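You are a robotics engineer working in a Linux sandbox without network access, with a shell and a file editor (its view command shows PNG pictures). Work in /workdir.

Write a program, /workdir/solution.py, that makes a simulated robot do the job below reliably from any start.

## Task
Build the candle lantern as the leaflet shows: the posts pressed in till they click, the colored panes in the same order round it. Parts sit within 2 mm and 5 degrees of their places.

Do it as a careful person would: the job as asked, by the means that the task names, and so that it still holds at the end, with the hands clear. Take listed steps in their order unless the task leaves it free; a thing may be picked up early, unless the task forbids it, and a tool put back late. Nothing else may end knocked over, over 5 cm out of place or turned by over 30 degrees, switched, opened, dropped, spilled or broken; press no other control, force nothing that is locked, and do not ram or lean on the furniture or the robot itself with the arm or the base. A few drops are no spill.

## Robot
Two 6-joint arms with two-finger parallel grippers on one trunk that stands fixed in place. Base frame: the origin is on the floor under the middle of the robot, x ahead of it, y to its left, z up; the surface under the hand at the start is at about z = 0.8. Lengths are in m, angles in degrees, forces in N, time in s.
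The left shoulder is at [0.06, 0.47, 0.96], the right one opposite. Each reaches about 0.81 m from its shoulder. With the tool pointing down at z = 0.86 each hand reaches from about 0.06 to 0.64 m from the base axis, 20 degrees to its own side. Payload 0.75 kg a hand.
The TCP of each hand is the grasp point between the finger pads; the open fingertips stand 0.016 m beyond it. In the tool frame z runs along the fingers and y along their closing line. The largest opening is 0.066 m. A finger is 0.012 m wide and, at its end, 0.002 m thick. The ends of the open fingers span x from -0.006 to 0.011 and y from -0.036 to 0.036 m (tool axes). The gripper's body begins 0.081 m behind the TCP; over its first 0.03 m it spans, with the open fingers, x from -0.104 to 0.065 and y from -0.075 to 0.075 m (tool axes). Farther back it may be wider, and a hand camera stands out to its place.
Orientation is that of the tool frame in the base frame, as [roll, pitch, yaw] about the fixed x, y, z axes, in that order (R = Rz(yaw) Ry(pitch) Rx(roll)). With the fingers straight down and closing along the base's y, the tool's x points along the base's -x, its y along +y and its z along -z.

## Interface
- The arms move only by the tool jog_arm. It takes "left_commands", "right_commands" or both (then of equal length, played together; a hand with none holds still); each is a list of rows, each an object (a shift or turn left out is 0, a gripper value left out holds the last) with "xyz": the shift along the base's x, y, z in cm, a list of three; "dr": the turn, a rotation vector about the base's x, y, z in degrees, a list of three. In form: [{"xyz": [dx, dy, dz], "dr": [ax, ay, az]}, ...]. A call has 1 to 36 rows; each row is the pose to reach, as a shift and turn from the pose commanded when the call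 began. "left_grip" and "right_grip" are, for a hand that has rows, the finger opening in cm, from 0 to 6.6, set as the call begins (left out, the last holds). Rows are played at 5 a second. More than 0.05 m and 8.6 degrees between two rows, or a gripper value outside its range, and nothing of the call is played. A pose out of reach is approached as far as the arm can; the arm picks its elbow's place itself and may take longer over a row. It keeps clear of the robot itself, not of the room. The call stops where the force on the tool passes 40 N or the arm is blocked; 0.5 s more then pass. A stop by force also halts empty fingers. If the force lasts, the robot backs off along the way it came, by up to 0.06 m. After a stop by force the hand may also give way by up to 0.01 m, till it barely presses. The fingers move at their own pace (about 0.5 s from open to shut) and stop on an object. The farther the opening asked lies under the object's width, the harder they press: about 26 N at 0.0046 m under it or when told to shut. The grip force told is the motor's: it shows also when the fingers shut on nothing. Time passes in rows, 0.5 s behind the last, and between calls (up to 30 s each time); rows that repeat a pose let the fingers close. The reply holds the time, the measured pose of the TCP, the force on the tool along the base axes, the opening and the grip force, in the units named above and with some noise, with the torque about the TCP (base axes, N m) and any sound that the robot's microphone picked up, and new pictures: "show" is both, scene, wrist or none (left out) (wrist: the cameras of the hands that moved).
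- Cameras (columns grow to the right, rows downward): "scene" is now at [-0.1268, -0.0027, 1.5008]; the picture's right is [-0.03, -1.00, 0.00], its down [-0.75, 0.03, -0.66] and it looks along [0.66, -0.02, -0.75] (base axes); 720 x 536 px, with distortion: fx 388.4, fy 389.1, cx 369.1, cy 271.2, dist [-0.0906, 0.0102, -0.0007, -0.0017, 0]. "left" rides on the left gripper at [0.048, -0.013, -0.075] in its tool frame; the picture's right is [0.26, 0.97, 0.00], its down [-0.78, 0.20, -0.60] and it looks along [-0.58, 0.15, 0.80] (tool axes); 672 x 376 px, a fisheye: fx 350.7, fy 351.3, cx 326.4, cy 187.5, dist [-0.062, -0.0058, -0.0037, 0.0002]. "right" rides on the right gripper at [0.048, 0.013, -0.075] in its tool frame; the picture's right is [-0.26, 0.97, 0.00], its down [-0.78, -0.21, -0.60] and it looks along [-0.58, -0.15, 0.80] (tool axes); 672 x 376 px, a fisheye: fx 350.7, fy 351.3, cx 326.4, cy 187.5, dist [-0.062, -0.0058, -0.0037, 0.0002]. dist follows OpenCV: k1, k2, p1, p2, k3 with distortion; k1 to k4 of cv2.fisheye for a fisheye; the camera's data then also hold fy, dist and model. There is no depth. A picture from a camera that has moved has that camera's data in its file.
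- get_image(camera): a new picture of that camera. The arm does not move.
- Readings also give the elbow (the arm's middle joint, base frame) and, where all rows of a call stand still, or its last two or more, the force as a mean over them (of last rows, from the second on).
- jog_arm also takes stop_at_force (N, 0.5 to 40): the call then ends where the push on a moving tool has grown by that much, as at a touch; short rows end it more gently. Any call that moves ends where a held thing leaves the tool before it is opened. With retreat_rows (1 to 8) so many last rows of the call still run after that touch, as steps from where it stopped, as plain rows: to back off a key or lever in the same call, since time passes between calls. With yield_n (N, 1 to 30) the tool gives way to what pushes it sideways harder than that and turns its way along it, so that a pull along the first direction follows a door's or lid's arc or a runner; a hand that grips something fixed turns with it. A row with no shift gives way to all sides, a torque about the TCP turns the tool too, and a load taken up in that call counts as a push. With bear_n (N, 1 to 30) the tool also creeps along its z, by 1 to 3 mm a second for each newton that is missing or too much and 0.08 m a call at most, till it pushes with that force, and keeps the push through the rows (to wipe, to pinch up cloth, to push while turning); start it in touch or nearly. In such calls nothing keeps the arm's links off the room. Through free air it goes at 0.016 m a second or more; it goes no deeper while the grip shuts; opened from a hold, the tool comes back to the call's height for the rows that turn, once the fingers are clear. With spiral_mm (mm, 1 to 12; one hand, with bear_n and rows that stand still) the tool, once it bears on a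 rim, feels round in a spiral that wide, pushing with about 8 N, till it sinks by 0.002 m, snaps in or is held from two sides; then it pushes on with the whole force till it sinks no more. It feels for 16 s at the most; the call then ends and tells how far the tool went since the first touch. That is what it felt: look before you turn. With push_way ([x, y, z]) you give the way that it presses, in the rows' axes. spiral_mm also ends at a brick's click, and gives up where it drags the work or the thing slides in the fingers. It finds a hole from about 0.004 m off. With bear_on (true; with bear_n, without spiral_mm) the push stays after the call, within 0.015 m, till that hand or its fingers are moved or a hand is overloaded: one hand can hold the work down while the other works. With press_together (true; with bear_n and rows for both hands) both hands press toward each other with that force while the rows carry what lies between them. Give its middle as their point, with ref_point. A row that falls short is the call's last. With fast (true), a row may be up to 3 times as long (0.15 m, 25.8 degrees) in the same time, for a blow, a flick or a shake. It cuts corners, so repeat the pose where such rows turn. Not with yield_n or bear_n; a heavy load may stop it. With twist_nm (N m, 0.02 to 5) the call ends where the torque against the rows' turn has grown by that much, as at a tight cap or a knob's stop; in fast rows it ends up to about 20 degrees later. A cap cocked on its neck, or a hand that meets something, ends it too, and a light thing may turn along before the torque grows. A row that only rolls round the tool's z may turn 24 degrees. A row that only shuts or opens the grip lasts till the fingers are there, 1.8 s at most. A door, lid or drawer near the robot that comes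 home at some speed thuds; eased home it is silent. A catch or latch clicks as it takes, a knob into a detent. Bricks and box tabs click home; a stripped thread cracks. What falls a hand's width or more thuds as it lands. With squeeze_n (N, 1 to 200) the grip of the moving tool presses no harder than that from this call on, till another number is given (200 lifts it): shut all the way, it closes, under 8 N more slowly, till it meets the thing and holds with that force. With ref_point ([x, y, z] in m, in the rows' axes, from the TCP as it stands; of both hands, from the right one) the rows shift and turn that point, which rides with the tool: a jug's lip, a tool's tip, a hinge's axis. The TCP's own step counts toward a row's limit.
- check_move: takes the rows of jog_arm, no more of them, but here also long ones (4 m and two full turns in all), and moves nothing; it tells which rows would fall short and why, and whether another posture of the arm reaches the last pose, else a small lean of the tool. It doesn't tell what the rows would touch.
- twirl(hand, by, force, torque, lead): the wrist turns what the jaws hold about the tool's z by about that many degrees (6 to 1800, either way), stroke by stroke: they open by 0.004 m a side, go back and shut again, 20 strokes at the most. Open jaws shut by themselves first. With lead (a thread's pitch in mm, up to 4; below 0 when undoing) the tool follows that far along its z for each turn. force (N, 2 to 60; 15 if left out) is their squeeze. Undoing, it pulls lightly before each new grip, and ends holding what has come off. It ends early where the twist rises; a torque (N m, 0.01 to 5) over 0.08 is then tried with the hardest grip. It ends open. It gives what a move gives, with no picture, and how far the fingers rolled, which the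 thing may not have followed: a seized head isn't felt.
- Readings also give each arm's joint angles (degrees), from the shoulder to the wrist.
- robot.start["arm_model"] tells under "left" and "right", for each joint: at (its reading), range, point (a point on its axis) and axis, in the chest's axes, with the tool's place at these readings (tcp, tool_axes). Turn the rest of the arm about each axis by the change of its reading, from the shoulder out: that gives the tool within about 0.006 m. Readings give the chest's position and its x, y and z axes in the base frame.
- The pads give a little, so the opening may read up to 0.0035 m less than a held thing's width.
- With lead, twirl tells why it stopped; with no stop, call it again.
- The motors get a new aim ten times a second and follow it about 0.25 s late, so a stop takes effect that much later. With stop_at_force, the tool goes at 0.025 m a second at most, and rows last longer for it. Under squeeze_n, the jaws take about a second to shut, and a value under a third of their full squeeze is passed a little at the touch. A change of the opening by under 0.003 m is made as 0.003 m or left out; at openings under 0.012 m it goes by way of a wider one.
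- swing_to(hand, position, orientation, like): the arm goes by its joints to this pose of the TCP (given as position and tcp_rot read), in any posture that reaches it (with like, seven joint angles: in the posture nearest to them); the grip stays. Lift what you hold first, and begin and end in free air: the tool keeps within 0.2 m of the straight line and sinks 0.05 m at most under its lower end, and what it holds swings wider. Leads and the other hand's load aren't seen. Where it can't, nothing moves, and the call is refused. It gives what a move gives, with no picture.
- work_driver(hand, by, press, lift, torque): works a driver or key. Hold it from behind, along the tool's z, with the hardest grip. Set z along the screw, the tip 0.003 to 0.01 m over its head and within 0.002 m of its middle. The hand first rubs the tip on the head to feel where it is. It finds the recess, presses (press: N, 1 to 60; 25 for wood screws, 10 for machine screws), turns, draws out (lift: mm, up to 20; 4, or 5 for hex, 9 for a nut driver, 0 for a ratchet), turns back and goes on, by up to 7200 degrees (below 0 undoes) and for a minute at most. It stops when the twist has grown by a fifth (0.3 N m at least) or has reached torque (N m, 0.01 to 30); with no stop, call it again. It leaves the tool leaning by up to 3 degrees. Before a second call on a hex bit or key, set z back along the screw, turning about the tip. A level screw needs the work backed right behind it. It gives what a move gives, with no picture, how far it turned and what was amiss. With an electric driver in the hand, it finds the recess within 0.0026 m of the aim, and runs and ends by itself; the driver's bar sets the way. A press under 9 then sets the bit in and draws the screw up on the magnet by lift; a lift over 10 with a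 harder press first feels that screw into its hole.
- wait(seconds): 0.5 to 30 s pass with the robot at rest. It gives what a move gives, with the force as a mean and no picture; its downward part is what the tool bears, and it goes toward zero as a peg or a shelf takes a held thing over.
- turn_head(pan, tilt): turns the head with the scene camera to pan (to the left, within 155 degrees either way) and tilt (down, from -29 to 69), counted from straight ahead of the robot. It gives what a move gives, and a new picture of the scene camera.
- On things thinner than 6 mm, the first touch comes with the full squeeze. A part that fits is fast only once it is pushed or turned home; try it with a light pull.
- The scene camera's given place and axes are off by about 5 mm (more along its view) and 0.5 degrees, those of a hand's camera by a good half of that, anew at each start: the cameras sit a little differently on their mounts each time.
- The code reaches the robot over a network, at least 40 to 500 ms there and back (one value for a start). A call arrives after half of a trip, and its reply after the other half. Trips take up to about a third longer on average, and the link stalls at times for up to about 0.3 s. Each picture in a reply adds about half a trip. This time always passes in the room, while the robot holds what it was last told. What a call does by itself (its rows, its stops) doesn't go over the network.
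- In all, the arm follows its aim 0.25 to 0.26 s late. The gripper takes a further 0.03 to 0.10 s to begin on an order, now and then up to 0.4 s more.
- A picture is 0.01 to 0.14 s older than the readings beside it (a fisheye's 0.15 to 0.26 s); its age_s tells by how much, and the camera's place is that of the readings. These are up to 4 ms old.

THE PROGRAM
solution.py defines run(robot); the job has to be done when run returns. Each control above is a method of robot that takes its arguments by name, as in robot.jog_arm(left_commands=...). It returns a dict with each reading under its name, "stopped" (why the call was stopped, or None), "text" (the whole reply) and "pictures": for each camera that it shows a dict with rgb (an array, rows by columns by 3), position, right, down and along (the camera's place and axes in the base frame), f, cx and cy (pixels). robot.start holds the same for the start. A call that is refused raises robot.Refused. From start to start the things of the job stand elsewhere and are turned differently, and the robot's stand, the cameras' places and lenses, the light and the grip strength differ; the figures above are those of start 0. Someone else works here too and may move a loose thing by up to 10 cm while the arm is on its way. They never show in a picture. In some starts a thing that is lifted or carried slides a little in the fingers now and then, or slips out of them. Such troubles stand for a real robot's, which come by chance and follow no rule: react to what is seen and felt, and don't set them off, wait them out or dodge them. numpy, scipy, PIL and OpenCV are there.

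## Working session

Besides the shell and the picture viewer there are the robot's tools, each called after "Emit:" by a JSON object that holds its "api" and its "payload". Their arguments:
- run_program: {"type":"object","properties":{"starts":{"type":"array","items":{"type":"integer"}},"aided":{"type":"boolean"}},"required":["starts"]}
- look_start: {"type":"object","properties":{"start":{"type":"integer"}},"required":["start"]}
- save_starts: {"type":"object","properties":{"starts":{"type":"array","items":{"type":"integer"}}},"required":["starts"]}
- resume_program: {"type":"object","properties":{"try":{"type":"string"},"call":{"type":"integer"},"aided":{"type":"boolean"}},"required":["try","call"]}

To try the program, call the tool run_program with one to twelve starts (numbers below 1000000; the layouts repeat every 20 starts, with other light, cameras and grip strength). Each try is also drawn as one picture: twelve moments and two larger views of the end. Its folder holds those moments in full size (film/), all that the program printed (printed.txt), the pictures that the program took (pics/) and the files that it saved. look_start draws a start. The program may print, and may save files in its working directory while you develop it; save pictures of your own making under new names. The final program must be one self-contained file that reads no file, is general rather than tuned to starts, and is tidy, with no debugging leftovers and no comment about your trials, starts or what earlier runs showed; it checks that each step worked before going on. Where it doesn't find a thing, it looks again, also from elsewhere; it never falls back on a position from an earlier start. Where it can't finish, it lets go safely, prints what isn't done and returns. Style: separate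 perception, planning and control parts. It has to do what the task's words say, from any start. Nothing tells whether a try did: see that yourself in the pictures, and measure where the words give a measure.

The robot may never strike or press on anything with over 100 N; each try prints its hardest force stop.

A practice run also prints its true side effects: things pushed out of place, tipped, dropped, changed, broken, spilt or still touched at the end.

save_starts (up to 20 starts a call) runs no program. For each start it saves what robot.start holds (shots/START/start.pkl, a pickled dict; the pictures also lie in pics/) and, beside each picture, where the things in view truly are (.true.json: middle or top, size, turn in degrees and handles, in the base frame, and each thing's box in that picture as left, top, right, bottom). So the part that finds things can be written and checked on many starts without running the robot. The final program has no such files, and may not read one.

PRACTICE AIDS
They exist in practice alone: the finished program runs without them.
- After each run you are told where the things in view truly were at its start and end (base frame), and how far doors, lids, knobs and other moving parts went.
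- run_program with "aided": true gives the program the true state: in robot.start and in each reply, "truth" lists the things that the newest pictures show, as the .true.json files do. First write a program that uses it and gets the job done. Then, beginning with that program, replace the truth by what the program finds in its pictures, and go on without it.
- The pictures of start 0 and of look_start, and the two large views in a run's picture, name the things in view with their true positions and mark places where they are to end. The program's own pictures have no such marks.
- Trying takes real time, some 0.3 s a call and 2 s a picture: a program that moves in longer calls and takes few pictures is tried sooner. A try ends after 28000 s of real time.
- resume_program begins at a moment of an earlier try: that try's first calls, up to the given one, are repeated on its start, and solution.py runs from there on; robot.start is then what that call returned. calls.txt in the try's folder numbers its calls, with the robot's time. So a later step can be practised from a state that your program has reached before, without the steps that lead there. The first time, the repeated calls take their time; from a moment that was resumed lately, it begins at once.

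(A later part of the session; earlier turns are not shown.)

```bash
cd /workdir && cat src/d_survey.py src/m_arm.py
```

```text
class Guess(NamedTuple):
    """Where a survey takes a part to be, and how far that may be off."""
    pose: np.ndarray
    deviations: np.ndarray

    @property
    def rough(self):
        return self.deviations[0] > 4 * MM


class Survey:
    """Finds parts in a picture of the head's camera by their colours and silhouettes."""

    # Logarithms, counted from the mat's colour: red and blue over green, their spreads, and the range of green.
    COLOURS = {"mat": (0.0, 0.0, 0.025, 0.025, -0.45, 0.08), "table": (0.26, -0.24, 0.035, 0.04, -0.45, 0.3),
               "walnut": (0.4, -0.28, 0.045, 0.07, -1.0, -0.35), "white": (0.11, -0.06, 0.05, 0.07, -0.15, 0.55),
               "gold": (0.26, -0.76, 0.09, 0.18, -1.1, -0.2), "pink": (0.31, -0.02, 0.05, 0.05, -0.7, 0.1),
               "blue": (-0.09, 0.22, 0.05, 0.06, -0.6, 0.15), "green": (-0.05, -0.21, 0.05, 0.055, -0.7, 0.1),
               "yellow": (0.21, -0.47, 0.045, 0.08, -0.25, 0.35), "other": (0.1, 0.0, 0.25, 0.25, -2.0, 0.6)}
    FEATURES = np.array([[1, 0, 0], [-1, -1, 1], [0, 1, 0]])
    TILE, MARGIN = 0.06, 300
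    MAT_ERROR, FALLEN_ERROR, BUMP_ERROR = spread(3, 0.5, 0.2, 1), spread(8, 3, 5, 8), spread(4, 0, 8, 2)
    RACKS = {"post": (0, MM * np.array([(55, y, 12) for y in (-105, -35, 35, 105)])),
             "pane": (1, MM * np.array([(x, -65, 0) for x in (-75, -25, 25, 75)]))}

    def __init__(self, picture, earlier=None):
        """Whatever an earlier survey has left unexplained is taken for clutter."""
        self.picture, self.view = picture, inverse(picture.pose)
        self.maps = self.colour_maps()
        self.covered = 1 - self.maps["mat"] - self.maps["table"]
        self.floors = []
        self.mats = self.find_mats()
        self.floors = [(mat, MAT_HALF) for mat in self.mats]
        self.covered = np.zeros_like(self.covered)
        if earlier and gap_between(picture.pose, earlier.picture.pose)[1] < 0.2 * DEG:
            for colour, clutter in earlier.maps.items():
                self.maps[colour] *= 1 - cv2.dilate(clutter, np.ones((2, 2)))

    def pixels(self, points):
        return self.picture.project(apply(self.view, points)) + self.MARGIN

    def colour_maps(self):
        """For each colour, how surely each pixel has it. The mats serve as the white balance."""
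        ground = np.mgrid[0.28:0.62:0.01, -0.5:0.5:0.01, TABLE:1].reshape(3, -1).T
        logs = np.log(self.picture.sample(self.pixels(ground) - self.MARGIN).clip(0) + 8)
        red, blue, bright = (logs @ self.FEATURES).T
        wood = red - blue > np.median(red - blue)
        mat = np.median(logs[(red < np.median(red[wood]) - 0.15) & (bright > np.median(bright[wood]) - 0.5)], axis=0)
        logs, odds = np.log(self.picture.rgb + 8), {}
        for colour, (red, blue, red_spread, blue_spread, darkest, brightest) in self.COLOURS.items():
            light = np.clip(logs[..., 1:2] - mat[1], darkest, brightest)
            misses = (logs - np.minimum(mat + light + (red, 0, blue), np.log(255 + 8))) @ self.FEATURES
            squares = np.sum((misses / (red_spread, blue_spread, 0.06)) ** 2, axis=2)
            odds[colour] = (1 + squares / 8) ** -5.5 / (red_spread * blue_spread * (brightest - darkest))
        total = sum(odds.values())
        return {colour: np.pad(np.float32(value / total), self.MARGIN) for colour, value in odds.items()}

    def resting(self, place, attitude):
        """The pose of a part that rests at this place: on the plinth, on a mat or on the bare table."""
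        height = max((frame[2, 3] for frame, half in self.floors if within(frame, half, place)), default=TABLE)
        return shift(*place[:2], height) @ attitude

    def silhouette(self, patches, pose):
        """The corner in the picture and, by colour, the masks of convex patches (corners, colours) at this pose."""
        corners, colours = apply(pose, patches[0]), patches[1]
        outlines, names = self.pixels(corners), sorted(set(colours))
        corner = outlines.min((0, 1)).astype(int) - 4
        canvas = np.zeros((outlines.max((0, 1)).astype(int) + 6 - corner)[::-1], np.uint8)
        for k in np.argsort(-np.linalg.norm(apply(self.view, corners.mean(1)), axis=1)):
            hull = cv2.convexHull(np.int32((outlines[k] - corner) * 16))
            cv2.fillConvexPoly(canvas, hull, 1 + names.index(colours[k]), shift=4)
        return corner, {name: np.float32(canvas == 1 + k) for k, name in enumerate(names) if np.any(canvas == 1 + k)}

    def match(self, patches, place, attitude, reach):
        """Score, place and attitude of the best match within so many pixels of a place."""
        pose = self.resting(place, attitude)
        (left, top), masks = self.silhouette(patches, pose)
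        outside, scores = 1 - sum(masks.values()), 0
        window = np.s_[top - reach:top + outside.shape[0] + reach, left - reach:left + outside.shape[1] + reach]
        for colour, mask in masks.items():
            seen = self.maps[colour][window]
            own = cv2.matchTemplate(np.maximum(seen, 0.3 * self.covered[window]), mask, cv2.TM_CCORR)
            spill = cv2.matchTemplate(seen, cv2.dilate(mask, np.ones((7, 7))) * outside, cv2.TM_CCORR)
            scores += np.sqrt(mask.sum()) * own / (mask.sum() + spill)
        _, score, _, best = cv2.minMaxLoc(scores / sum(np.sqrt(mask.sum()) for mask in masks.values()))
        here, *aside = self.pixels(pose[:3, 3] + MM * np.array([0 * X, X, Y]))
        return score, place + MM * np.r_[np.linalg.solve((aside - here).T, np.array(best) - reach), 0], attitude

    def search(self, patches, attitudes, zone):
        """Score and pose of the best match in a zone (frame, half sides)."""
        frame, half = zone[0], np.array(zone[1])
        tile = min(self.TILE, 2 * half.min())
        reach, matches = int(tile / (3.2 * MM)), []

        def ranked(candidates):
            return sorted((match for match in candidates if within(frame, half + 0.02, match[1])), key=lambda match: -match[0])

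        rows = [(np.arange(count) - (count - 1) / 2) * tile for count in np.ceil(2 * half / tile)]
        for place in apply(frame, list(itertools.product(*rows, [0]))):
            if self.picture.shows(self.pixels(place) - self.MARGIN) and self.match(patches, place, attitudes[0], reach)[0] > 0.15:
                matches += ranked(self.match(patches, place, attitude, reach) for attitude in attitudes)[:1]
        for step in np.array([8, 4, 2, 1] * (len(attitudes) > 1)) * DEG:
            matches = [best for _, place, attitude in ranked(matches)[:4] for best in
                       ranked(self.match(patches, place, turn(Z * step * sense) @ attitude, 3) for sense in (0, -1, 1))[:1]]
        score, place, attitude = ranked(matches)[0] if matches else (0, frame[:3, 3], attitudes[0])
        return score, self.resting(place, attitude)

    def explain(self, patches, pose):
        """Takes a part that is found out of the colour maps."""
        (left, top), masks = self.silhouette(patches, pose)
        mask = cv2.dilate(sum(masks.values()), np.ones((3, 3)))
        window = np.s_[top:top + mask.shape[0], left:left + mask.shape[1]]
        self.covered[window] = np.maximum(self.covered[window], mask)
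        for colour in {*masks, "gold"}:
            self.maps[colour][window] *= 1 - mask

    @staticmethod
    def patches(parts):
        solids = [(apply(pose, np.resize(solid.corners(), (24, 3))), solid.colour or name.split()[0])
                  for name, shape, pose in parts for solid in shape.solids]
        return np.array([corners for corners, _ in solids]), [colour for _, colour in solids]

    def find_mats(self):
        """The mat of the posts and that of the panes, if both are seen."""
        attitudes = [level(0, 0, MAT_TOP - TABLE, yaw * DEG) for yaw in (0, -12, 12, -24, 24)]
        found = [self.search(self.patches([("mat", MAT, shift())]), attitudes, (shift(0.45, y, TABLE), (0.2, 0.2)))
                 for y in (0.3, -0.25)]
        return [pose for score, pose in found] if min(score for score, _ in found) > 0.35 else []

    def whereabouts(self, kind, heading):
        """How a kind of part may rest, the usual way first: the least score, the attitudes, the zone and the error."""
        posts, panes = self.mats
        bench = between(posts, panes, 0.5) @ shift(x=0.01), (0.19, gap_between(posts, panes)[0] / 2 + 0.26)
        post_rack, pane_rack = (posts @ shift(x=0.055), (0.005, 0.12)), (panes @ shift(y=-0.065), (0.09, 0.015))
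        return {
            "plinth": [(0.4, turned(level(0, 0, 18 * MM, heading - 37.5 * DEG), 90, 15), bench, spread(3, 0.5, 0.2, 2))],
            "top": [(0.4, turned(shift(), 180, 15), bench, spread(3, 3, 3, 2))],
            "candle": [(0.52, [shift()] * 2, bench, spread(5, 4, 10, 0.1)),
                       (0.35, turned(CANDLE_LYING, 360, 30), bench, self.FALLEN_ERROR)],
            "post": [(0.33, [level(0, 0, 12 * MM, yaw_of(posts))], post_rack, spread(2.5, 1, 1.5, 3)),
                     (0.38, turned(POST_LYING, 180, 15), bench, self.FALLEN_ERROR),
                     (0.4, [POST_STANDING] * 2, bench, spread(7, 2, 6, 20))],
            "pane": [(0.33, [level(0, 0, 0, yaw_of(panes) + 90 * DEG)], pane_rack, spread(2, 1, 1.5, 1.5)),
                     (0.4, turned(PANE_LYING, 180, 15), bench, self.FALLEN_ERROR)],
        }[kind]

    def racked(self, kind, pose):
        """The pose, put at the nearest place of the part's rack."""
        mat, places = self.RACKS[kind]
        places = apply(self.mats[mat], places)
        return posed(pose, places[np.linalg.norm(places - pose[:3, 3], axis=1).argmin()])

    def find(self, name, shape, fixed=(), heading=0.0, thorough=False):
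        """Guesses at the pose of a part, which may have others (name, shape, pose) fixed to it.

        The first match will do, unless the search is thorough and the part is in no rack.
        """
        kind, patches, guesses = name.split()[-1], self.patches([(name, shape, shift()), *fixed]), []
        ways = self.whereabouts(kind, heading)
        for _ in range(1 + thorough):
            for index, (least, attitudes, zone, deviations) in enumerate(ways):
                score, pose = self.search(patches, attitudes, zone)
                self.score = score
                if score > least and index == 0 and kind in self.RACKS:
                    self.explain(patches, pose)
                    return [Guess(self.racked(kind, pose), np.hypot(deviations, thorough * self.BUMP_ERROR))]
                if score > least:
                    guesses.append(Guess(pose, deviations))
                    if not thorough:
                        break
            for guess in guesses:
                self.explain(patches, guess.pose)
        return guesses

    def find_lantern(self, fixed, heading):
        """Guesses at the plinth, with the parts on it, turned by no more than an eighth from a heading."""
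        guesses = self.find("plinth", PLINTH, fixed, heading)
        self.floors += [(guess.pose, PLINTH_HALF) for guess in guesses]
        return guesses


# ======================================================================================
# Control: soft, sticky joints are brought to the poses that the belief asks for
# ======================================================================================

def read_pose(reply, hand):
    rotation = Rotation.from_euler("xyz", reply[f"{hand}_tcp_rot"], degrees=True).as_matrix()
    return posed(rotation, reply[f"{hand}_position"])


class Mishap(Exception):
    """Something went wrong that another try may put right."""


class Rig:
    """The link to the robot: every reply updates the readings that the belief builds on."""

    def __init__(self, robot):
        self.robot, self.reply, self.sounds = robot, robot.start, []
        self.belief = Belief({hand: inverse(read_pose(robot.start, hand)) @ Picture(robot.start["pictures"][hand]).pose
                              for hand in HANDS})
        self.take(robot.start)
        self.arms = {hand: Arm(self, hand) for hand in HANDS}

    def take(self, reply):
        if reply.get("heard"):
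            self.sounds.append(str(reply["heard"]))
        for hand in HANDS:
            if f"{hand}_position" in reply:
                self.reply, self.belief.newly_read = reply, True
                self.belief.joints[hand] = self.belief.linkages[hand].solve(read_pose(reply, hand))
                self.belief.openings[hand] = reply[f"{hand}_width"]
        return reply

    def call(self, control, **arguments):
        try:
            return self.take(getattr(self.robot, control)(**arguments))
        except self.robot.Refused as refusal:
            raise Mishap(f"the robot refused a call ({refusal})") from None

    def picture(self, camera):
        return Picture(self.call("get_image", camera=camera)["pictures"][camera])

    def head_picture(self, pan, tilt):
        return Picture(self.call("turn_head", pan=pan, tilt=tilt)["pictures"]["scene"])

    def heard(self, sound):
        return any(sound in text for text in self.sounds)


class Arm:
    """One arm. A joint stops short of its command by its friction band and sags under gravity."""

    BAND = np.array([0.24, 0.70, 0.47, 0.18, 0.15, 0.35]) * DEG
    SAG = np.array([0.11, 0.11, 0.11, 0.9, 0.7, 0.9]) * DEG
    GIVE = np.array([0.22, 0.22, 0.26, 1.2, 1.0, 1.2]) * DEG
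    MASSES = ((1.3, 1, (0.03, 0, 0.15)), (1.0, 2, (0, 0, 0.17)), (1.1, 5, (0, 0, 0.09)))
    ROW_SHIFT, ROW_TURN, ROWS = 0.036, 7 * DEG, 36

    def __init__(self, rig, hand):
        self.rig, self.hand, self.belief = rig, hand, rig.belief
        self.linkage = rig.belief.linkages[hand]
        self.aim, self.adrift = read_pose(rig.reply, hand), False

    @property
    def joints(self):
        return self.belief.joints[self.hand]

    @property
    def command(self):
        return self.linkage.solve(self.aim)

    @property
    def tool(self):
        return self.belief.pose(self.hand)

    @property
    def opening(self):
        return self.belief.openings[self.hand]

    @property
    def force(self):
        return np.array(self.rig.reply[f"{self.hand}_contact_force"])

    def joints_for(self, pose):
        """The readings at which the tool is truly at this pose."""
        play = nudge(self.belief.mean[self.belief.blocks[self.hand, "play"]])
        return self.linkage.solve(pose @ inverse(play)) - self.belief.offsets(self.hand)

    def resting(self, joints):
        """The command that holds these joint angles in the middle of the friction bands."""
        frames, torque = self.linkage.frames(joints), np.zeros(6)
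        for mass, link, centre in self.MASSES:
            torque[:link + 1] -= 9.8 * mass * self.linkage.jacobian(joints, apply(frames[link], centre))[2, :link + 1]
        return joints - self.SAG * torque

    def play(self, commands, grip=None, may_stop=False, **options):
        """Plays joint commands as rows and keeps track of the commanded pose."""
        poses = []
        for command in commands:
            pose, last = self.linkage.tool(command), poses[-1] if poses else self.aim
            distance, angle = gap_between(last, pose)
            count = int(max(distance / 0.048, angle / (8.3 * DEG))) + 1
            poses += [between(last, pose, (k + 1) / count) for k in range(count)]
        if grip is not None:
            options[f"{self.hand}_grip"] = float(np.clip(grip * 100, 0, 6.6))
        for first in range(0, len(poses), self.ROWS):
            part = poses[first:first + self.ROWS]
            rows = [{"xyz": (100 * (pose - self.aim)[:3, 3]).tolist(),
                     "dr": (step_of(pose @ inverse(self.aim))[3:] / DEG).tolist()} for pose in part]
            reply = self.rig.call("jog_arm", **{f"{self.hand}_commands": rows}, **options)
            self.aim = part[-1]
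            trouble = reply["stopped"] or next((key for key in reply if "out of reach" in key), None)
            if trouble:
                self.aim, self.adrift = read_pose(reply, self.hand), True
                note('STOPPED', reply["text"])
                if may_stop:
                    break
                raise Mishap(f"the {self.hand} arm was stopped: {trouble}")
        return reply

    def follow(self, route, dwell=2, **options):
        """Leads the joints along a route of readings, each command ahead by the friction band."""
        route = np.array([self.joints, *route])
        lead, commands = np.zeros(6), []
        for before, joints in zip(route, route[1:]):
            lead = np.clip(lead + 8 * (joints - before), -self.BAND, self.BAND)
            commands.append(self.resting(joints) + lead)
        return self.play(commands + commands[-1:] * dwell + [self.resting(route[-1])], **options)

    def move(self, *poses, stride=ROW_SHIFT, **options):
        """Moves the tool along straight lines through the poses."""
        stops, route = [self.tool, *poses], []
        for start, end in zip(stops, poses):
            distance, angle = gap_between(start, end)
            count = int(max(distance / stride, angle / self.ROW_TURN)) + 1
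            route += [self.joints_for(between(start, end, (k + 1) / count)) for k in range(count)]
        return self.follow(route, **options)

    def relax(self):
        return self.follow([self.joints], dwell=0)

    def press(self, point, force):
        """Commands a straight downward push at a point on the tool."""
        torque = -force * self.linkage.jacobian(self.joints, point)[2]
        end = self.resting(self.joints) + self.GIVE * torque + self.BAND * np.tanh(torque)
        return self.play([*np.linspace(self.command, end, 5)[1:], end, end], may_stop=True)

    def grip(self, opening, **options):
        return self.play([self.command] * 4, grip=opening, **options)

    def anchor(self):
        """Gives the arm a command that is known exactly, which after a stop it is not, by a swing to where it stands."""
        pose = self.linkage.tool(self.resting(self.joints))
        self.rig.call("swing_to", hand=self.hand, position=pose[:3, 3].tolist(),
                      orientation=Rotation.from_matrix(pose[:3, :3]).as_euler("xyz", degrees=True).tolist())
        self.aim, self.adrift = pose, False

    def look(self, *names):
        return self.belief.observe(self.hand, self.rig.picture(self.hand), names)


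class Descent:
    """Brings a point on the tool down on a spot to within a fraction of a millimetre.

    Shoulder, elbow and wrist pitch always arrive sliding the same way, so their lag repeats and is learnt.
    The other joints stick while those move; they are stepped, or for the pan crept, till they are right.
    """

    LIFTING = np.array([0, 1, 1, 0, 1, 0], bool)
    RUN_UP = np.array([0, 0.6, 1, 0, 1, 0]) * DEG
    LEAST_STEP = {3: 0.7 * DEG, 5: 0.25 * DEG}
    BREAKAWAY, PAN_LAG, PAN_GAIN = 0.48 * DEG, 0.25 * DEG, 7
    WEIGHTS = np.array([1, 1, 1, 0.05, 0.05, 0.05])

    def __init__(self, arm):
        self.arm, self.trim, self.landings = arm, np.zeros(6), 0
        self.goal = self.way = self.senses = self.height = None

    def rates(self, point, twist, free):
        """Changes of the free joints that best give a shift of the point and a turn."""
        rates = np.zeros(6)
        slopes = self.arm.linkage.jacobian(self.arm.joints, point)[:, free]
        rates[free] = np.linalg.lstsq(slopes * self.WEIGHTS[:, None], twist * self.WEIGHTS, rcond=None)[0]
        return rates

    def aim(self, tool, point):
        """Finds the readings that put the point where this tool pose has it; joints nearly right stay."""
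        joints = self.arm.joints
        self.way = self.rates(point, -np.eye(6)[2], self.LIFTING)
        if self.senses is None:
            self.senses = self.LIFTING * np.where(self.way * 10 * MM < -0.15 * DEG, -1, 1)
        miss = self.arm.joints_for(tool) - joints
        twist = self.arm.linkage.jacobian(joints, point) @ miss
        free = np.ones(6, bool)
        for joint, least in self.LEAST_STEP.items():
            free[joint] = abs(miss[joint]) > least
            miss = self.rates(point, twist, free)
        self.goal = joints + miss

    def stuck_miss(self, point, half):
        """How far the joints that stick keep the point, and the ends of an edge through it, from the goal."""
        twist = self.arm.linkage.jacobian(self.arm.joints, point) @ (~self.LIFTING * (self.goal - self.arm.joints))
        return np.linalg.norm(twist[:2]) + half * abs(twist[5])

    def commands(self, heights, sense=1, run_up=0.0, steady=False):
        """Commands for these heights over the spot, on the way down (sense 1) or up (sense -1)."""
        pan, roll = (self.goal - self.arm.joints)[[0, 5]]
        lead = sense * self.senses * self.arm.BAND
        lead[0] = np.clip((self.PAN_GAIN - 1) * pan, -self.PAN_LAG, self.PAN_LAG)
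        lead[5] = np.sign(roll) * max(0, self.BREAKAWAY - abs(roll))
        if steady:
            lead[0] = np.clip(lead[0] + pan, -self.PAN_LAG, self.PAN_LAG) - pan
        extra = self.senses * np.maximum(0, self.RUN_UP - self.senses * self.way * 10 * MM)
        return [self.arm.resting(self.goal - height * self.way - share * extra) + lead + self.trim
                for height, share in zip(heights, np.broadcast_to(run_up, len(heights)))]

    def hover(self, height):
        """Backs off and comes down to this height over the spot."""
        shares, self.height = np.array([2 / 3, 1 / 3, 0, 0]), height
        self.arm.play(self.commands([height + 10 * MM] * 2, -1, 1.0) + self.commands(height + 10 * MM * shares, 1, shares))

    def learn(self):
        """Takes the lag of the lifting joints from a hover."""
        self.landings += 1
        self.trim += self.LIFTING * (self.goal - self.height * self.way - self.arm.joints) / (self.landings + 0.4)

    def sink(self, distance):
        """Goes on down from the last height."""
        heights = self.height - distance * np.array([0.2, 0.4, 0.6, 0.8, 1, 1])
        self.height = heights[-1]
        self.arm.play(self.commands(heights, steady=True))
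```

```bash
cd /workdir && cat src/g_plan.py
```

```text
# ======================================================================================
# Planning: the leaflet's steps, grips, routes, and where the lantern has to stand for them
# ======================================================================================

DOWN = turn(Y * np.pi)


def grip(along, height, tilt, roll=0):
    """The tool in a part's frame, from millimetres and degrees; it leans toward its camera, that is toward -x."""
    return shift(along * MM, 0, height * MM) @ turn(X * roll * DEG) @ turn(-Y * tilt * DEG) @ DOWN @ shift(x=-3 * MM)


@dataclass
class Kind:
    """How a kind of part is handled."""
    shape: Shape
    grips: list
    symmetry: int       # turns about its z axis that leave it alike
    width: float        # between the pads
    opening: float      # of the fingers on their way to it
    easy_tilt: float    # of the tool, up to which the part and its place stay well in view
    lift: float = 0.0   # that frees it from its rack
    depth: float = 0.0  # from the rim of its place down to its seat
    foot: float = 0.0   # height of the face that goes in first
    half: float = 0.0   # half the length of that face
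    play: float = 0.0   # to each side, in its place
    glide: float = 0.0  # how far it may slide down by itself where the fingers cannot follow
    covers: bool = False  # it hides the lantern from the camera of the hand that holds it
    clicks: bool = False  # it has to be pressed home
    rescues: tuple = ()   # grips that serve only to pick it up when it has fallen over
    postures: tuple = ()  # in which it can rest on a level surface
    graze: float = 0.0    # how deep the margin round the gripper may reach into that surface
    least_gap: float = 1 * MM  # between the gripper and other things

    @property
    def loose(self):
        """The opening that lets it go."""
        return self.width + 12 * MM

    def fallen(self):
        """The kind as it is handled to set it right."""
        return replace(self, grips=self.grips + list(self.rescues), opening=self.loose + 4 * MM, graze=3 * MM)

    def fingers(self):
        """Points on the gripper as it holds the part and as it lets go."""
        return np.vstack([gripper_cloud(self.width), gripper_cloud(self.loose)])

    def turns(self):
        return np.array([turn(Z * 2 * np.pi * k / self.symmetry) for k in range(self.symmetry)])

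    def holds(self):
        """Tool poses in the part's frame, by turn and grip."""
        return self.turns()[:, None] @ np.array(self.grips)

    def awkwardness(self):
        """By grip: a cost for leaning, and for holding higher up than the first grip does."""
        return np.array([(lean_of(pose @ DOWN) / self.easy_tilt) ** 2 + max(0, (pose - self.grips[0])[2, 3]) / (5 * MM)
                         for pose in self.grips])


KINDS = {
    "plinth": Kind(PLINTH, [shift(y=side * 41 * MM) @ grip(-tilt / 5, 8 - tilt / 30, tilt)
                            for side in (-1, 1) for tilt in (0, 15, 30)], 4, 42 * MM, 58 * MM, 30 * DEG),
    "candle": Kind(CANDLE, [grip(0, 42, 0), grip(0, 42, 7), grip(0, 50, 0), grip(0, 50, 7), grip(0, 40, 15), grip(0, 40, 30),
                            grip(0, 38, 45), grip(-5, 32, 60), grip(-6, 35, 68)],
                   12, 37.5 * MM, 62 * MM, 30 * DEG, lift=15 * MM, depth=11 * MM, play=0.85 * MM,
                   rescues=(grip(-4, 26, 90), grip(-4, 26, 110), grip(0, 10, 135), grip(0, 10, -135)),
                   postures=(shift(), *turned(CANDLE_LYING, 360, 30))),
    "post": Kind(POST, [grip(0, 62, 0), grip(0, 45, 12), grip(0, 38, 24)],
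                 4, 16 * MM, 42 * MM, 9 * DEG, lift=25 * MM, depth=10 * MM, foot=-10 * MM, half=4.5 * MM, play=0.35 * MM,
                 clicks=True, rescues=(grip(10, 70, -60), grip(10, 85, -75), grip(-10, 40, 90), grip(-10, 40, 110)),
                 postures=(*turned(POST_STANDING, 90, 30), *turned(POST_LYING, 360, 30))),
    "pin": Kind(POST, [grip(0, 118, 0), grip(0, 118, 12), grip(0, 117, 24)], 4, 6 * MM, 26 * MM, 9 * DEG),
    "pane": Kind(PANE, [grip(-20, 86, 0), grip(-15, 86, 15), grip(-15, 87, 25), grip(-20, 88, 35), grip(-28, 86, 43)],
                 2, 3 * MM, 24 * MM, 28 * DEG, lift=25 * MM, depth=100 * MM, half=43 * MM, play=0.7 * MM, glide=20 * MM),
    "top": Kind(TOP, [grip(-10 if tilt == 0 else 0, 54 if roll == 0 else 52, tilt, roll) for tilt in (0, 15, 30, 45)
                      for roll in (0, -20, 20, -35, 35)],
                2, 14 * MM, 44 * MM, 30 * DEG, lift=15 * MM, depth=11 * MM, half=30 * MM, play=1.5 * MM, covers=True),
}


def kind_of(name):
    return KINDS[name.split()[-1]]


@dataclass(eq=False)
class Step:
    """A part, the hand that fits it and its seat in the lantern's frame."""
    name: str
    hand: str
    seat: np.ndarray
    any_side: bool = False  # the lantern still looks alike from all four sides

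    @property
    def kind(self):
        return kind_of(self.name)


STEPS = [
    Step("candle", "left", shift(z=-11 * MM), any_side=True),
    Step("first post", "left", shift(48 * MM, 48 * MM), any_side=True),
    Step("second post", "left", shift(48 * MM, -48 * MM)),
    Step("third post", "left", shift(-48 * MM, 48 * MM)),
    Step("fourth post", "left", shift(-48 * MM, -48 * MM)),
    Step("pink pane", "right", level(-48 * MM, 0, 0, 90 * DEG), any_side=True),
    Step("blue pane", "right", level(0, 48 * MM, 0, 0)),
    Step("green pane", "right", level(0, -48 * MM, 0, 0)),
    Step("yellow pane", "right", level(48 * MM, 0, 0, 90 * DEG)),
    Step("top", "right", shift(z=100 * MM)),
]


def gripper_cloud(opening):
    """Points on the fingers and, with a margin, on the gripper's body, in the tool's frame."""
    blade = FINGER_HULLS[0]
    ends = blade.points[np.unique(np.sort(blade.simplices[:, [[0, 1], [1, 2], [2, 0]]].reshape(-1, 2)), axis=0)]
    finger = np.vstack([*np.linspace(ends[:, 0], ends[:, 1], 7), FINGER_HULLS[1].points[::2]]) + Y * opening / 2
    body = np.mgrid[-108:70:16, -79:80:15.8, -109:-76:16].reshape(3, -1).T
    body = body[(body[:, 2] == -77) | (np.abs(body[:, 0] + 20) == 88) | (np.abs(body[:, 1]) > 78)]
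    wrist = np.mgrid[-60:61:30, -60:61:30, -220:-120:30].reshape(3, -1).T
    return np.vstack([finger, finger * (1, -1, 1), body * MM, wrist * MM])


def swept(cloud):
    """Points on the gripper, together with those on its way in or out along the fingers."""
    return np.vstack([cloud - Z * back for back in (0, 35 * MM, 70 * MM)])


class Obstacles:
    """Shapes at their poses, the table and, if the bench's frame is given, the clutter on it."""

    def __init__(self, items, bench=None):
        self.items = [(shape, inverse(pose)) for shape, pose in items]
        self.bench = bench

    def add(self, shape, pose):
        self.items.append((shape, inverse(pose)))

    def solid_gap(self, points):
        return min([points[:, 2].min() - TABLE] + [shape.distance(apply(view, points)) for shape, view in self.items])

    def clutter_gap(self, points):
        return np.inf if self.bench is None else CLUTTER.distance(apply(inverse(self.bench), points))

    def clearance(self, points):
        return min(self.solid_gap(points), self.clutter_gap(points))

    def crowding(self, tool, cloud, least_gap=1 * MM):
        """A cost that grows as the gripper comes near something; infinite where it leaves less than the least gap."""
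        points = apply(tool, cloud)
        gap = self.solid_gap(points)
        if gap < least_gap:
            return np.inf
        return max(0.0, 1 - gap / (10 * MM)) ** 2 + max(0.0, 1 - self.clutter_gap(points) / (10 * MM))


def squares_gap(stands, pose, half):
    """The gap between the plinth, at each of the stands, and a rectangle on the table."""
    local = inverse(level(*pose[:3, 3], yaw_of(pose))) @ stands
    centres, axes = local[:, :2, 3], local[:, :2, :2]
    along_rectangle = np.abs(centres) - half - PLINTH_HALF * np.abs(axes).sum(2)
    along_plinth = np.abs(np.einsum("ni,nij->nj", centres, axes)) - PLINTH_HALF - np.einsum("i,nij->nj", half, np.abs(axes))
    return np.maximum(along_rectangle.max(1), along_plinth.max(1))


class Planner:
    """Chooses grips, routes and stands from what is believed. It moves nothing."""

    HEADROOM, ROUTE_GAP, STAND_GAP, SAFE_HEIGHT = 16 * MM, 20 * MM, 8 * MM, 0.945
    SPARE, SLIDE_COST, BEARABLE_COST = 0.45, 2.0, 6.0
    SIGHT = np.array([-0.5, 0, 0.87])

    def __init__(self, belief):
        self.belief, self.linkages = belief, belief.linkages
        self.quarter, self.blur = np.eye(4), 0.0

    @property
    def lantern(self):
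        return self.belief.pose("plinth") @ self.quarter

    @property
    def bench(self):
        """The frame midway between the mats, if they have been found."""
        return between(*map(self.belief.pose, MATS), 0.5) if MATS[0] in self.belief.bodies else None

    def seated(self):
        return self.belief.children("plinth")

    def lantern_top(self):
        return max(apply(self.belief.pose(name), kind_of(name).shape.cloud())[:, 2].max() for name in ["plinth", *self.seated()])

    def obstacles(self, *without):
        parts = [(body.shape, self.belief.pose(name)) for name, body in self.belief.bodies.items()
                 if name not in without and body.parent not in HANDS]
        return Obstacles(parts, self.bench)

    def traffic(self, hand):
        """The obstacles to a hand, with the other hand and the room that it needs to set down what it holds."""
        obstacles, other = self.obstacles(), OTHER[hand]
        obstacles.add(GRIPPER_ROOM, self.belief.pose(other))
        for name, drop in itertools.product(self.belief.children(other), (0, 0.06, 0.12)):
            obstacles.add(GRIPPER_ROOM, raised(self.belief.pose(other), -drop))
            obstacles.add(kind_of(name).shape, raised(self.belief.pose(name), -drop))
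        return obstacles

    def varied(self, costs):
        """After a failure the costs are blurred, so that the next try goes another way."""
        return costs + self.blur * self.belief.random.random(np.shape(costs))

    # Grips

    def hold_costs(self, hand, kind, pose, heights, obstacles, cloud):
        """By turn and grip: the cost of holding a part from the lower to the upper height over this pose."""
        lower, upper = (raised(pose, height) @ kind.holds() for height in heights)
        costs = np.maximum(self.linkages[hand].strain(lower), self.linkages[hand].strain(upper))
        for index in zip(*np.nonzero(np.isfinite(costs))):
            costs[index] += obstacles.crowding(lower[index], cloud, kind.least_gap)
        return costs

    def pick_costs(self, step, kind=None, pose=None):
        kind, pose = kind or step.kind, self.belief.pose(step.name) if pose is None else pose
        return kind.awkwardness() + self.hold_costs(step.hand, kind, pose, (kind.graze, kind.lift),
                                                    self.obstacles(step.name), gripper_cloud(kind.opening))

    def as_held(self, step):
        """The part's kind with the one grip that it is held in."""
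        return replace(step.kind, grips=[self.belief.relative(step.hand, step.name)], least_gap=-5 * MM)

    def held_badly(self, step):
        """Whether a part sits in the hand at an angle that none of its grips has."""
        held = self.belief.relative(step.hand, step.name)
        return min(gap_between(hold, held)[1] for hold in step.kind.holds().reshape(-1, 4, 4)) > 12 * DEG

    def cheapest(self, kind, costs):
        best = np.unravel_index(self.varied(costs).argmin(), costs.shape)
        return kind.holds()[best] if np.isfinite(costs[best]) else None

    def choose_hold(self, step):
        """The tool's pose in the part's frame that serves best to take it and to fit it, or None."""
        kind, picks = step.kind, self.pick_costs(step)
        costs = picks + self.hold_costs(step.hand, kind, self.lantern @ step.seat, (kind.glide, kind.depth + self.HEADROOM),
                                        self.obstacles(step.name), kind.fingers()).min(0)
        return self.cheapest(kind, costs)

    def choose_push(self, step):
        """The tool's pose in a post's frame at which the fingertips stand on it, round its pin."""
        kind = KINDS["pin"]
        costs = kind.awkwardness() + self.hold_costs(step.hand, kind, self.belief.pose(step.name), (0, 0),
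                                                     self.obstacles(step.name), kind.fingers())
        return self.cheapest(kind, costs)

    def choose_seat(self, step):
        """Among the turns of the seat that are alike: the best for the part as it is held, or None."""
        kind = self.as_held(step)
        costs = self.hold_costs(step.hand, kind, self.lantern @ step.seat, (kind.glide, kind.depth + self.HEADROOM / 2),
                                self.obstacles(), kind.fingers())[:, 0]
        return self.quarter @ step.seat @ kind.turns()[costs.argmin()] if np.isfinite(costs.min()) else None

    def rests(self, step):
        """Free poses on the front of the posts' mat for a fallen part, each with the cost of taking it from there."""
        kind, obstacles, rests = step.kind.fallen(), self.obstacles(step.name, *MATS), []
        for y, posture in itertools.product((-0.09, 0, 0.09), kind.postures):
            rest = self.belief.pose(MATS[0]) @ shift(-0.04, y) @ posture
            if obstacles.solid_gap(apply(raised(rest, 20 * MM), kind.shape.cloud())) > 25 * MM:
                rests.append((rest, self.pick_costs(step, kind, rest).min()))
        return rests

    def rest_costs(self, step, kind, rests):
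        """By rest, turn and grip: the cost of leaving a part there."""
        obstacles, cloud = self.obstacles(step.name), swept(kind.fingers())
        return np.array([onward + self.hold_costs(step.hand, kind, rest, (kind.graze, kind.lift), obstacles, cloud)
                         for rest, onward in rests]).reshape(len(rests), kind.symmetry, len(kind.grips))

    def choose_rescue(self, step, rests):
        """The hold by which a fallen part is best taken to one of the rests, or None."""
        kind = step.kind.fallen()
        picks = self.hold_costs(step.hand, kind, self.belief.pose(step.name), (kind.graze, kind.lift),
                                self.obstacles(step.name), swept(gripper_cloud(kind.opening)))
        return self.cheapest(kind, picks + self.rest_costs(step, kind, rests).min((0, 1), initial=np.inf))

    def choose_rest(self, step, rests):
        """The pose in which a fallen part, as it is held, is best set down."""
        kind = replace(step.kind, grips=self.as_held(step).grips, graze=6 * MM)
        costs = self.varied(self.rest_costs(step, kind, rests)[..., 0])
        rest, turning = np.unravel_index(costs.argmin(), costs.shape)
        return rests[rest][0] @ kind.turns()[turning] if np.isfinite(costs.min()) else None

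    def release_height(self, kind, tool):
        """How far over this pose the fingers have to stay."""
        obstacles, cloud, highest = self.obstacles(), kind.fingers(), 1.4 * kind.glide
        return next((height for height in np.arange(0, highest, 2 * MM)
                     if obstacles.solid_gap(apply(raised(tool, height), cloud)) > 2 * MM), highest)

    def dip_offsets(self, step, seat, pattern):
        """A search pattern, given outward from the shoulder and across in units of the play, in the seat's frame."""
        outward = unit(apply(inverse(self.belief.pose("plinth") @ seat), self.linkages[step.hand].shoulder)[:2] * -1)
        offsets = step.kind.play * pattern @ np.array([outward, outward[::-1] * (-1, 1)])
        return offsets[np.linalg.norm(offsets, axis=1) < 2 * MM]

    def as_gripped(self, hand, name, hold):
        """A part's pose in the tool's frame once the pads have squared and centred it."""
        step = step_of(self.belief.relative(name, hand) @ hold)
        return nudge(step * (1, 0, 1, 0, 1, 0)) @ inverse(hold)

    def neighbours(self, name):
        """The loose parts nearest to a part; they help to tell it from its like."""
        place = self.belief.pose(name)[:3, 3]
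        gaps = {other: np.linalg.norm(self.belief.pose(other)[:3, 3] - place)
                for other in self.belief.children(None) if other not in (name, *MATS)}
        return [other for other in sorted(gaps, key=gaps.get)[:2] if gaps[other] < 0.12]

    # Routes

    def within_reach(self, hand, tool, pivot):
        """The pose, leaned toward the shoulder about the pivot as far as elbow and wrist require."""
        axis = unit(np.cross(pivot - self.linkages[hand].shoulder, Z))
        leaned = np.array([shift(*pivot) @ turn(axis * angle) @ shift(*-pivot) @ tool
                           for angle in np.arange(0, 80, 2) * DEG])
        joints = self.linkages[hand].solve(leaned)
        return leaned[np.argmax((joints[:, 2] > Linkage.LOW[2] + 2 * DEG) & (joints[:, 4] < Linkage.HIGH[4] - 2 * DEG))]

    def load(self, hand, opening):
        """Points on the gripper and on what it holds, in the tool's frame."""
        held = [apply(self.belief.relative(name, hand), body.shape.cloud())
                for name, body in self.belief.bodies.items() if body.parent == hand]
        return np.vstack([gripper_cloud(opening), *held])

    def route(self, hand, goal, opening):
        """Tool poses that lead up, across and down to the goal, no higher than it takes, and the gap that they leave."""
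        linkage, cloud, obstacles = self.linkages[hand], self.load(hand, opening), self.traffic(hand)

        def climb(tool, height):
            points = apply(tool, cloud)
            lowest = points[points[:, 2].argmin()]
            rises = np.linspace(0, max(0, height - lowest[2]), 2 + int(max(0, height - lowest[2]) / (25 * MM)))
            return [self.within_reach(hand, raised(tool, rise), lowest + Z * rise) for rise in rises]

        routes = []
        for height in np.arange(0.8, 1.03, 0.03):
            up, down = climb(self.belief.pose(hand), height), climb(goal, height)
            first, last = linkage.solve(up[-1]), linkage.solve(down[-1])
            count = 2 + int(np.max(np.abs(last - first) / (np.array([3, 3, 5, 6, 6, 6.5]) * DEG)))
            across = [linkage.tool(joints) for joints in np.linspace(first, last, count)]
            gap = min(obstacles.clearance(apply(tool, cloud)) for tool in across)
            routes.append((up[1:] + across + down[::-1], gap))
            if gap > self.ROUTE_GAP:
                break
        return max(routes, key=lambda route: route[1])

    def viewpoints(self, hand, target):
        """Tool poses, the best first, from which the hand's camera sees the target between the open fingers.

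        They keep over the tallest part, wherever that may stand. Beside a working hand, those across its view are best.
        """
        linkage, eye, other = self.linkages[hand], self.belief.mounts[hand][:3, 3], OTHER[hand]
        heading, obstacles = np.arctan2(*(target - linkage.shoulder)[1::-1]), self.traffic(hand)
        cloud, views = gripper_cloud(66 * MM), []
        for yaw, tilt, distance in itertools.product(range(-80, 81, 20), range(0, 51, 10), (0.23, 0.27, 0.31, 0.35, 0.4)):
            rotation = turn(Z * (heading + yaw * DEG)) @ turn(-Y * tilt * DEG) @ DOWN
            tool = posed(rotation, target - apply(rotation, eye * (1, 0, 1) + distance * self.SIGHT))
            cost = linkage.strain(tool) + 10 * distance + (yaw / 60) ** 2
            if self.belief.children(other):
                cost += ((tilt - 25) / 15) ** 2 + 1.5 * (tool[:3, 1] @ self.belief.pose(other)[:3, 1]) ** 2
            else:
                cost += (tilt / 30) ** 2
            points = apply(tool, cloud)
            if np.isfinite(cost) and points[:, 2].min() > self.SAFE_HEIGHT and obstacles.clearance(points) > self.ROUTE_GAP:
                views.append((self.varied(cost), tool))
        return (tool for _, tool in sorted(views, key=lambda view: view[0]))

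    # Stands

    def stand_costs(self, steps, stands, spare):
        """By step and stand of the lantern: the cost of the best way to do the step."""
        costs = []
        for step in steps:
            kind, linkage = step.kind, self.linkages[step.hand]
            earlier = Obstacles([(PLINTH, self.lantern)] + [(other.kind.shape, self.lantern @ other.seat)
                                                            for other in STEPS[:STEPS.index(step)]])
            if self.belief.children(step.hand) == [step.name]:
                kind, picks = self.as_held(step), 0
            else:
                picks = self.pick_costs(step).min(0) if step.name in self.belief.bodies else kind.awkwardness()
            cloud, holds = kind.fingers(), raised(step.seat, kind.glide) @ kind.holds()
            fixed = picks + np.array([[earlier.crowding(self.lantern @ hold, cloud) for hold in row] for row in holds])
            tools = stands[:, None] @ holds[np.isfinite(fixed)]
            strain = np.maximum(linkage.strain(tools, spare),
                                linkage.strain(raised(tools, kind.depth + self.HEADROOM - kind.glide), spare))
            costs.append(np.min(strain + fixed[np.isfinite(fixed)], axis=1, initial=np.inf))
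        return np.array(costs)

    @staticmethod
    def merits(costs):
        """For each stand: the worth of the steps that it serves in a row, less their costs."""
        served = np.cumprod(np.isfinite(costs), axis=0).astype(bool)
        worth = np.r_[100, np.full(len(costs) - 1, 8)][:, None]
        return np.where(served, np.maximum(worth - costs, 0), 0).sum(0)

    def stand_gaps(self, stands):
        """How far the lantern would be from the loose things and from the ends of the known table."""
        local = inverse(self.bench) @ stands
        depth, extent = local[:, 0, 3], PLINTH_HALF * np.abs(local[:, 0, :2]).sum(1)
        gaps = [depth - extent + 115 * MM, 125 * MM - depth - extent]
        for name in set(self.belief.children(None)) - {"plinth"}:
            pose = self.belief.pose(name)
            flat = level(*pose[:3, 3], yaw_of(pose))
            points = apply(inverse(flat) @ pose, self.belief.bodies[name].shape.cloud())[:, :2]
            gaps.append(squares_gap(stands, flat @ shift(*(points.min(0) + points.max(0)) / 2), np.ptp(points, 0) / 2))
        return np.min(gaps, axis=0)

    def free_stands(self, yaws):
        """Stands between the mats, a centimetre apart."""
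        places = apply(self.bench, np.mgrid[-0.06:0.061:0.01, -0.1:0.101:0.01, 0:1].reshape(3, -1).T)
        stands = np.array([level(x, y, PLINTH_TOP, yaw) for yaw in yaws for x, y, _ in places])
        return stands[self.stand_gaps(stands) > self.STAND_GAP]

    def choose_quarter(self, steps):
        """While the lantern is alike from all sides, names its sides as suits the coming steps best."""
        if steps[0].any_side:
            quarters = KINDS["plinth"].turns()
            self.quarter = quarters[self.merits(self.stand_costs(steps, self.belief.pose("plinth") @ quarters, 0.1)).argmax()]

    def better_stand(self, steps):
        """Where the lantern should be slid for the coming steps, or None if it may stay."""
        self.choose_quarter(steps)
        now = self.lantern
        costs = self.stand_costs(steps, now[None], 0.1)
        if costs[0, 0] < self.BEARABLE_COST and not steps[0].any_side:
            return None
        stands = self.free_stands(yaw_of(now) + np.arange(0, 360, 7.5) * DEG)
        turns = wrap(np.arctan2(stands[:, 1, 0], stands[:, 0, 0]) - yaw_of(now), (90 if steps[0].any_side else 360) * DEG)
        effort = self.SLIDE_COST + np.abs(turns) / (90 * DEG) + np.linalg.norm(stands[:, :2, 3] - now[:2, 3], axis=1) / 0.1
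        for spare in (self.SPARE, self.SPARE / 2):
            gains = self.merits(self.stand_costs(steps, stands, spare)) - effort - self.merits(costs)
            if gains.max(initial=0) > 0:
                return level(*stands[gains.argmax(), :3, 3], yaw_of(now) + turns[gains.argmax()])
        return None

    def slide_path(self, goal, turning):
        """Stands on the way to the goal; where a turning corner needs room, the way gives it."""
        now = self.lantern
        count = 2 + int(max(abs(turning) / (6 * DEG), np.linalg.norm(goal[:2, 3] - now[:2, 3]) / 0.012))
        steps = np.array([shift(x, y) for x, y in np.mgrid[-0.04:0.041:0.004, -0.06:0.061:0.004].reshape(2, -1).T])
        path = [now]
        for share in np.linspace(0, 1, count)[1:]:
            stands = steps @ level(*(now + share * (goal - now))[:3, 3], yaw_of(now) + share * turning)
            lack = np.maximum(0, self.STAND_GAP - self.stand_gaps(stands))
            path.append(stands[np.argmin(np.linalg.norm(steps[:, :2, 3], axis=1) + 5 * lack)])

    def choose_stroke(self, goal, favourite):
        """Hand, handle, hold and stands of the stroke that slides the lantern farthest toward the goal."""
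        seated, strokes, free = self.seated(), [], [hand for hand in HANDS if not self.belief.children(hand)]
        turning = wrap(yaw_of(goal) - yaw_of(self.lantern))
        for way in [turning] + [turning - np.sign(turning) * 2 * np.pi] * int(abs(turning) > 150 * DEG):
            path = self.slide_path(goal, way)
            for hand, name in itertools.product(free, seated or ["plinth"]):
                kind = kind_of(name)
                holds = kind.holds().reshape(-1, 4, 4)
                tools = (path @ inverse(self.lantern) @ self.belief.pose(name))[:, None] @ holds
                strain = self.linkages[hand].strain(tools, 0.15)
                reached = np.cumprod(np.isfinite(strain), axis=0).astype(bool)
                for index in np.nonzero(reached[1])[0]:
                    count = reached[:, index].sum()
                    cost = (strain[:count, index].max() + np.tile(kind.awkwardness(), kind.symmetry)[index]
                            + 2 * (hand != favourite) + {"pane": 4, "candle": 8}.get(name.split()[-1], 0))
                    strokes.append((cost + 12 * (1 - count / len(path)) + 4 * (count < len(path)), hand, name,
                                    holds[index], path[:count], tools[:count, index]))
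        loose = self.obstacles("plinth", *seated)
        for _, hand, name, hold, stands, tools in sorted(strokes, key=lambda stroke: stroke[0]):
            cloud = gripper_cloud(kind_of(name).opening)
            if (np.isfinite(self.obstacles(name).crowding(tools[0], cloud))
                    and all(np.isfinite(loose.crowding(tool, cloud)) for tool in tools)):
                return hand, name, hold, stands
        return None
```

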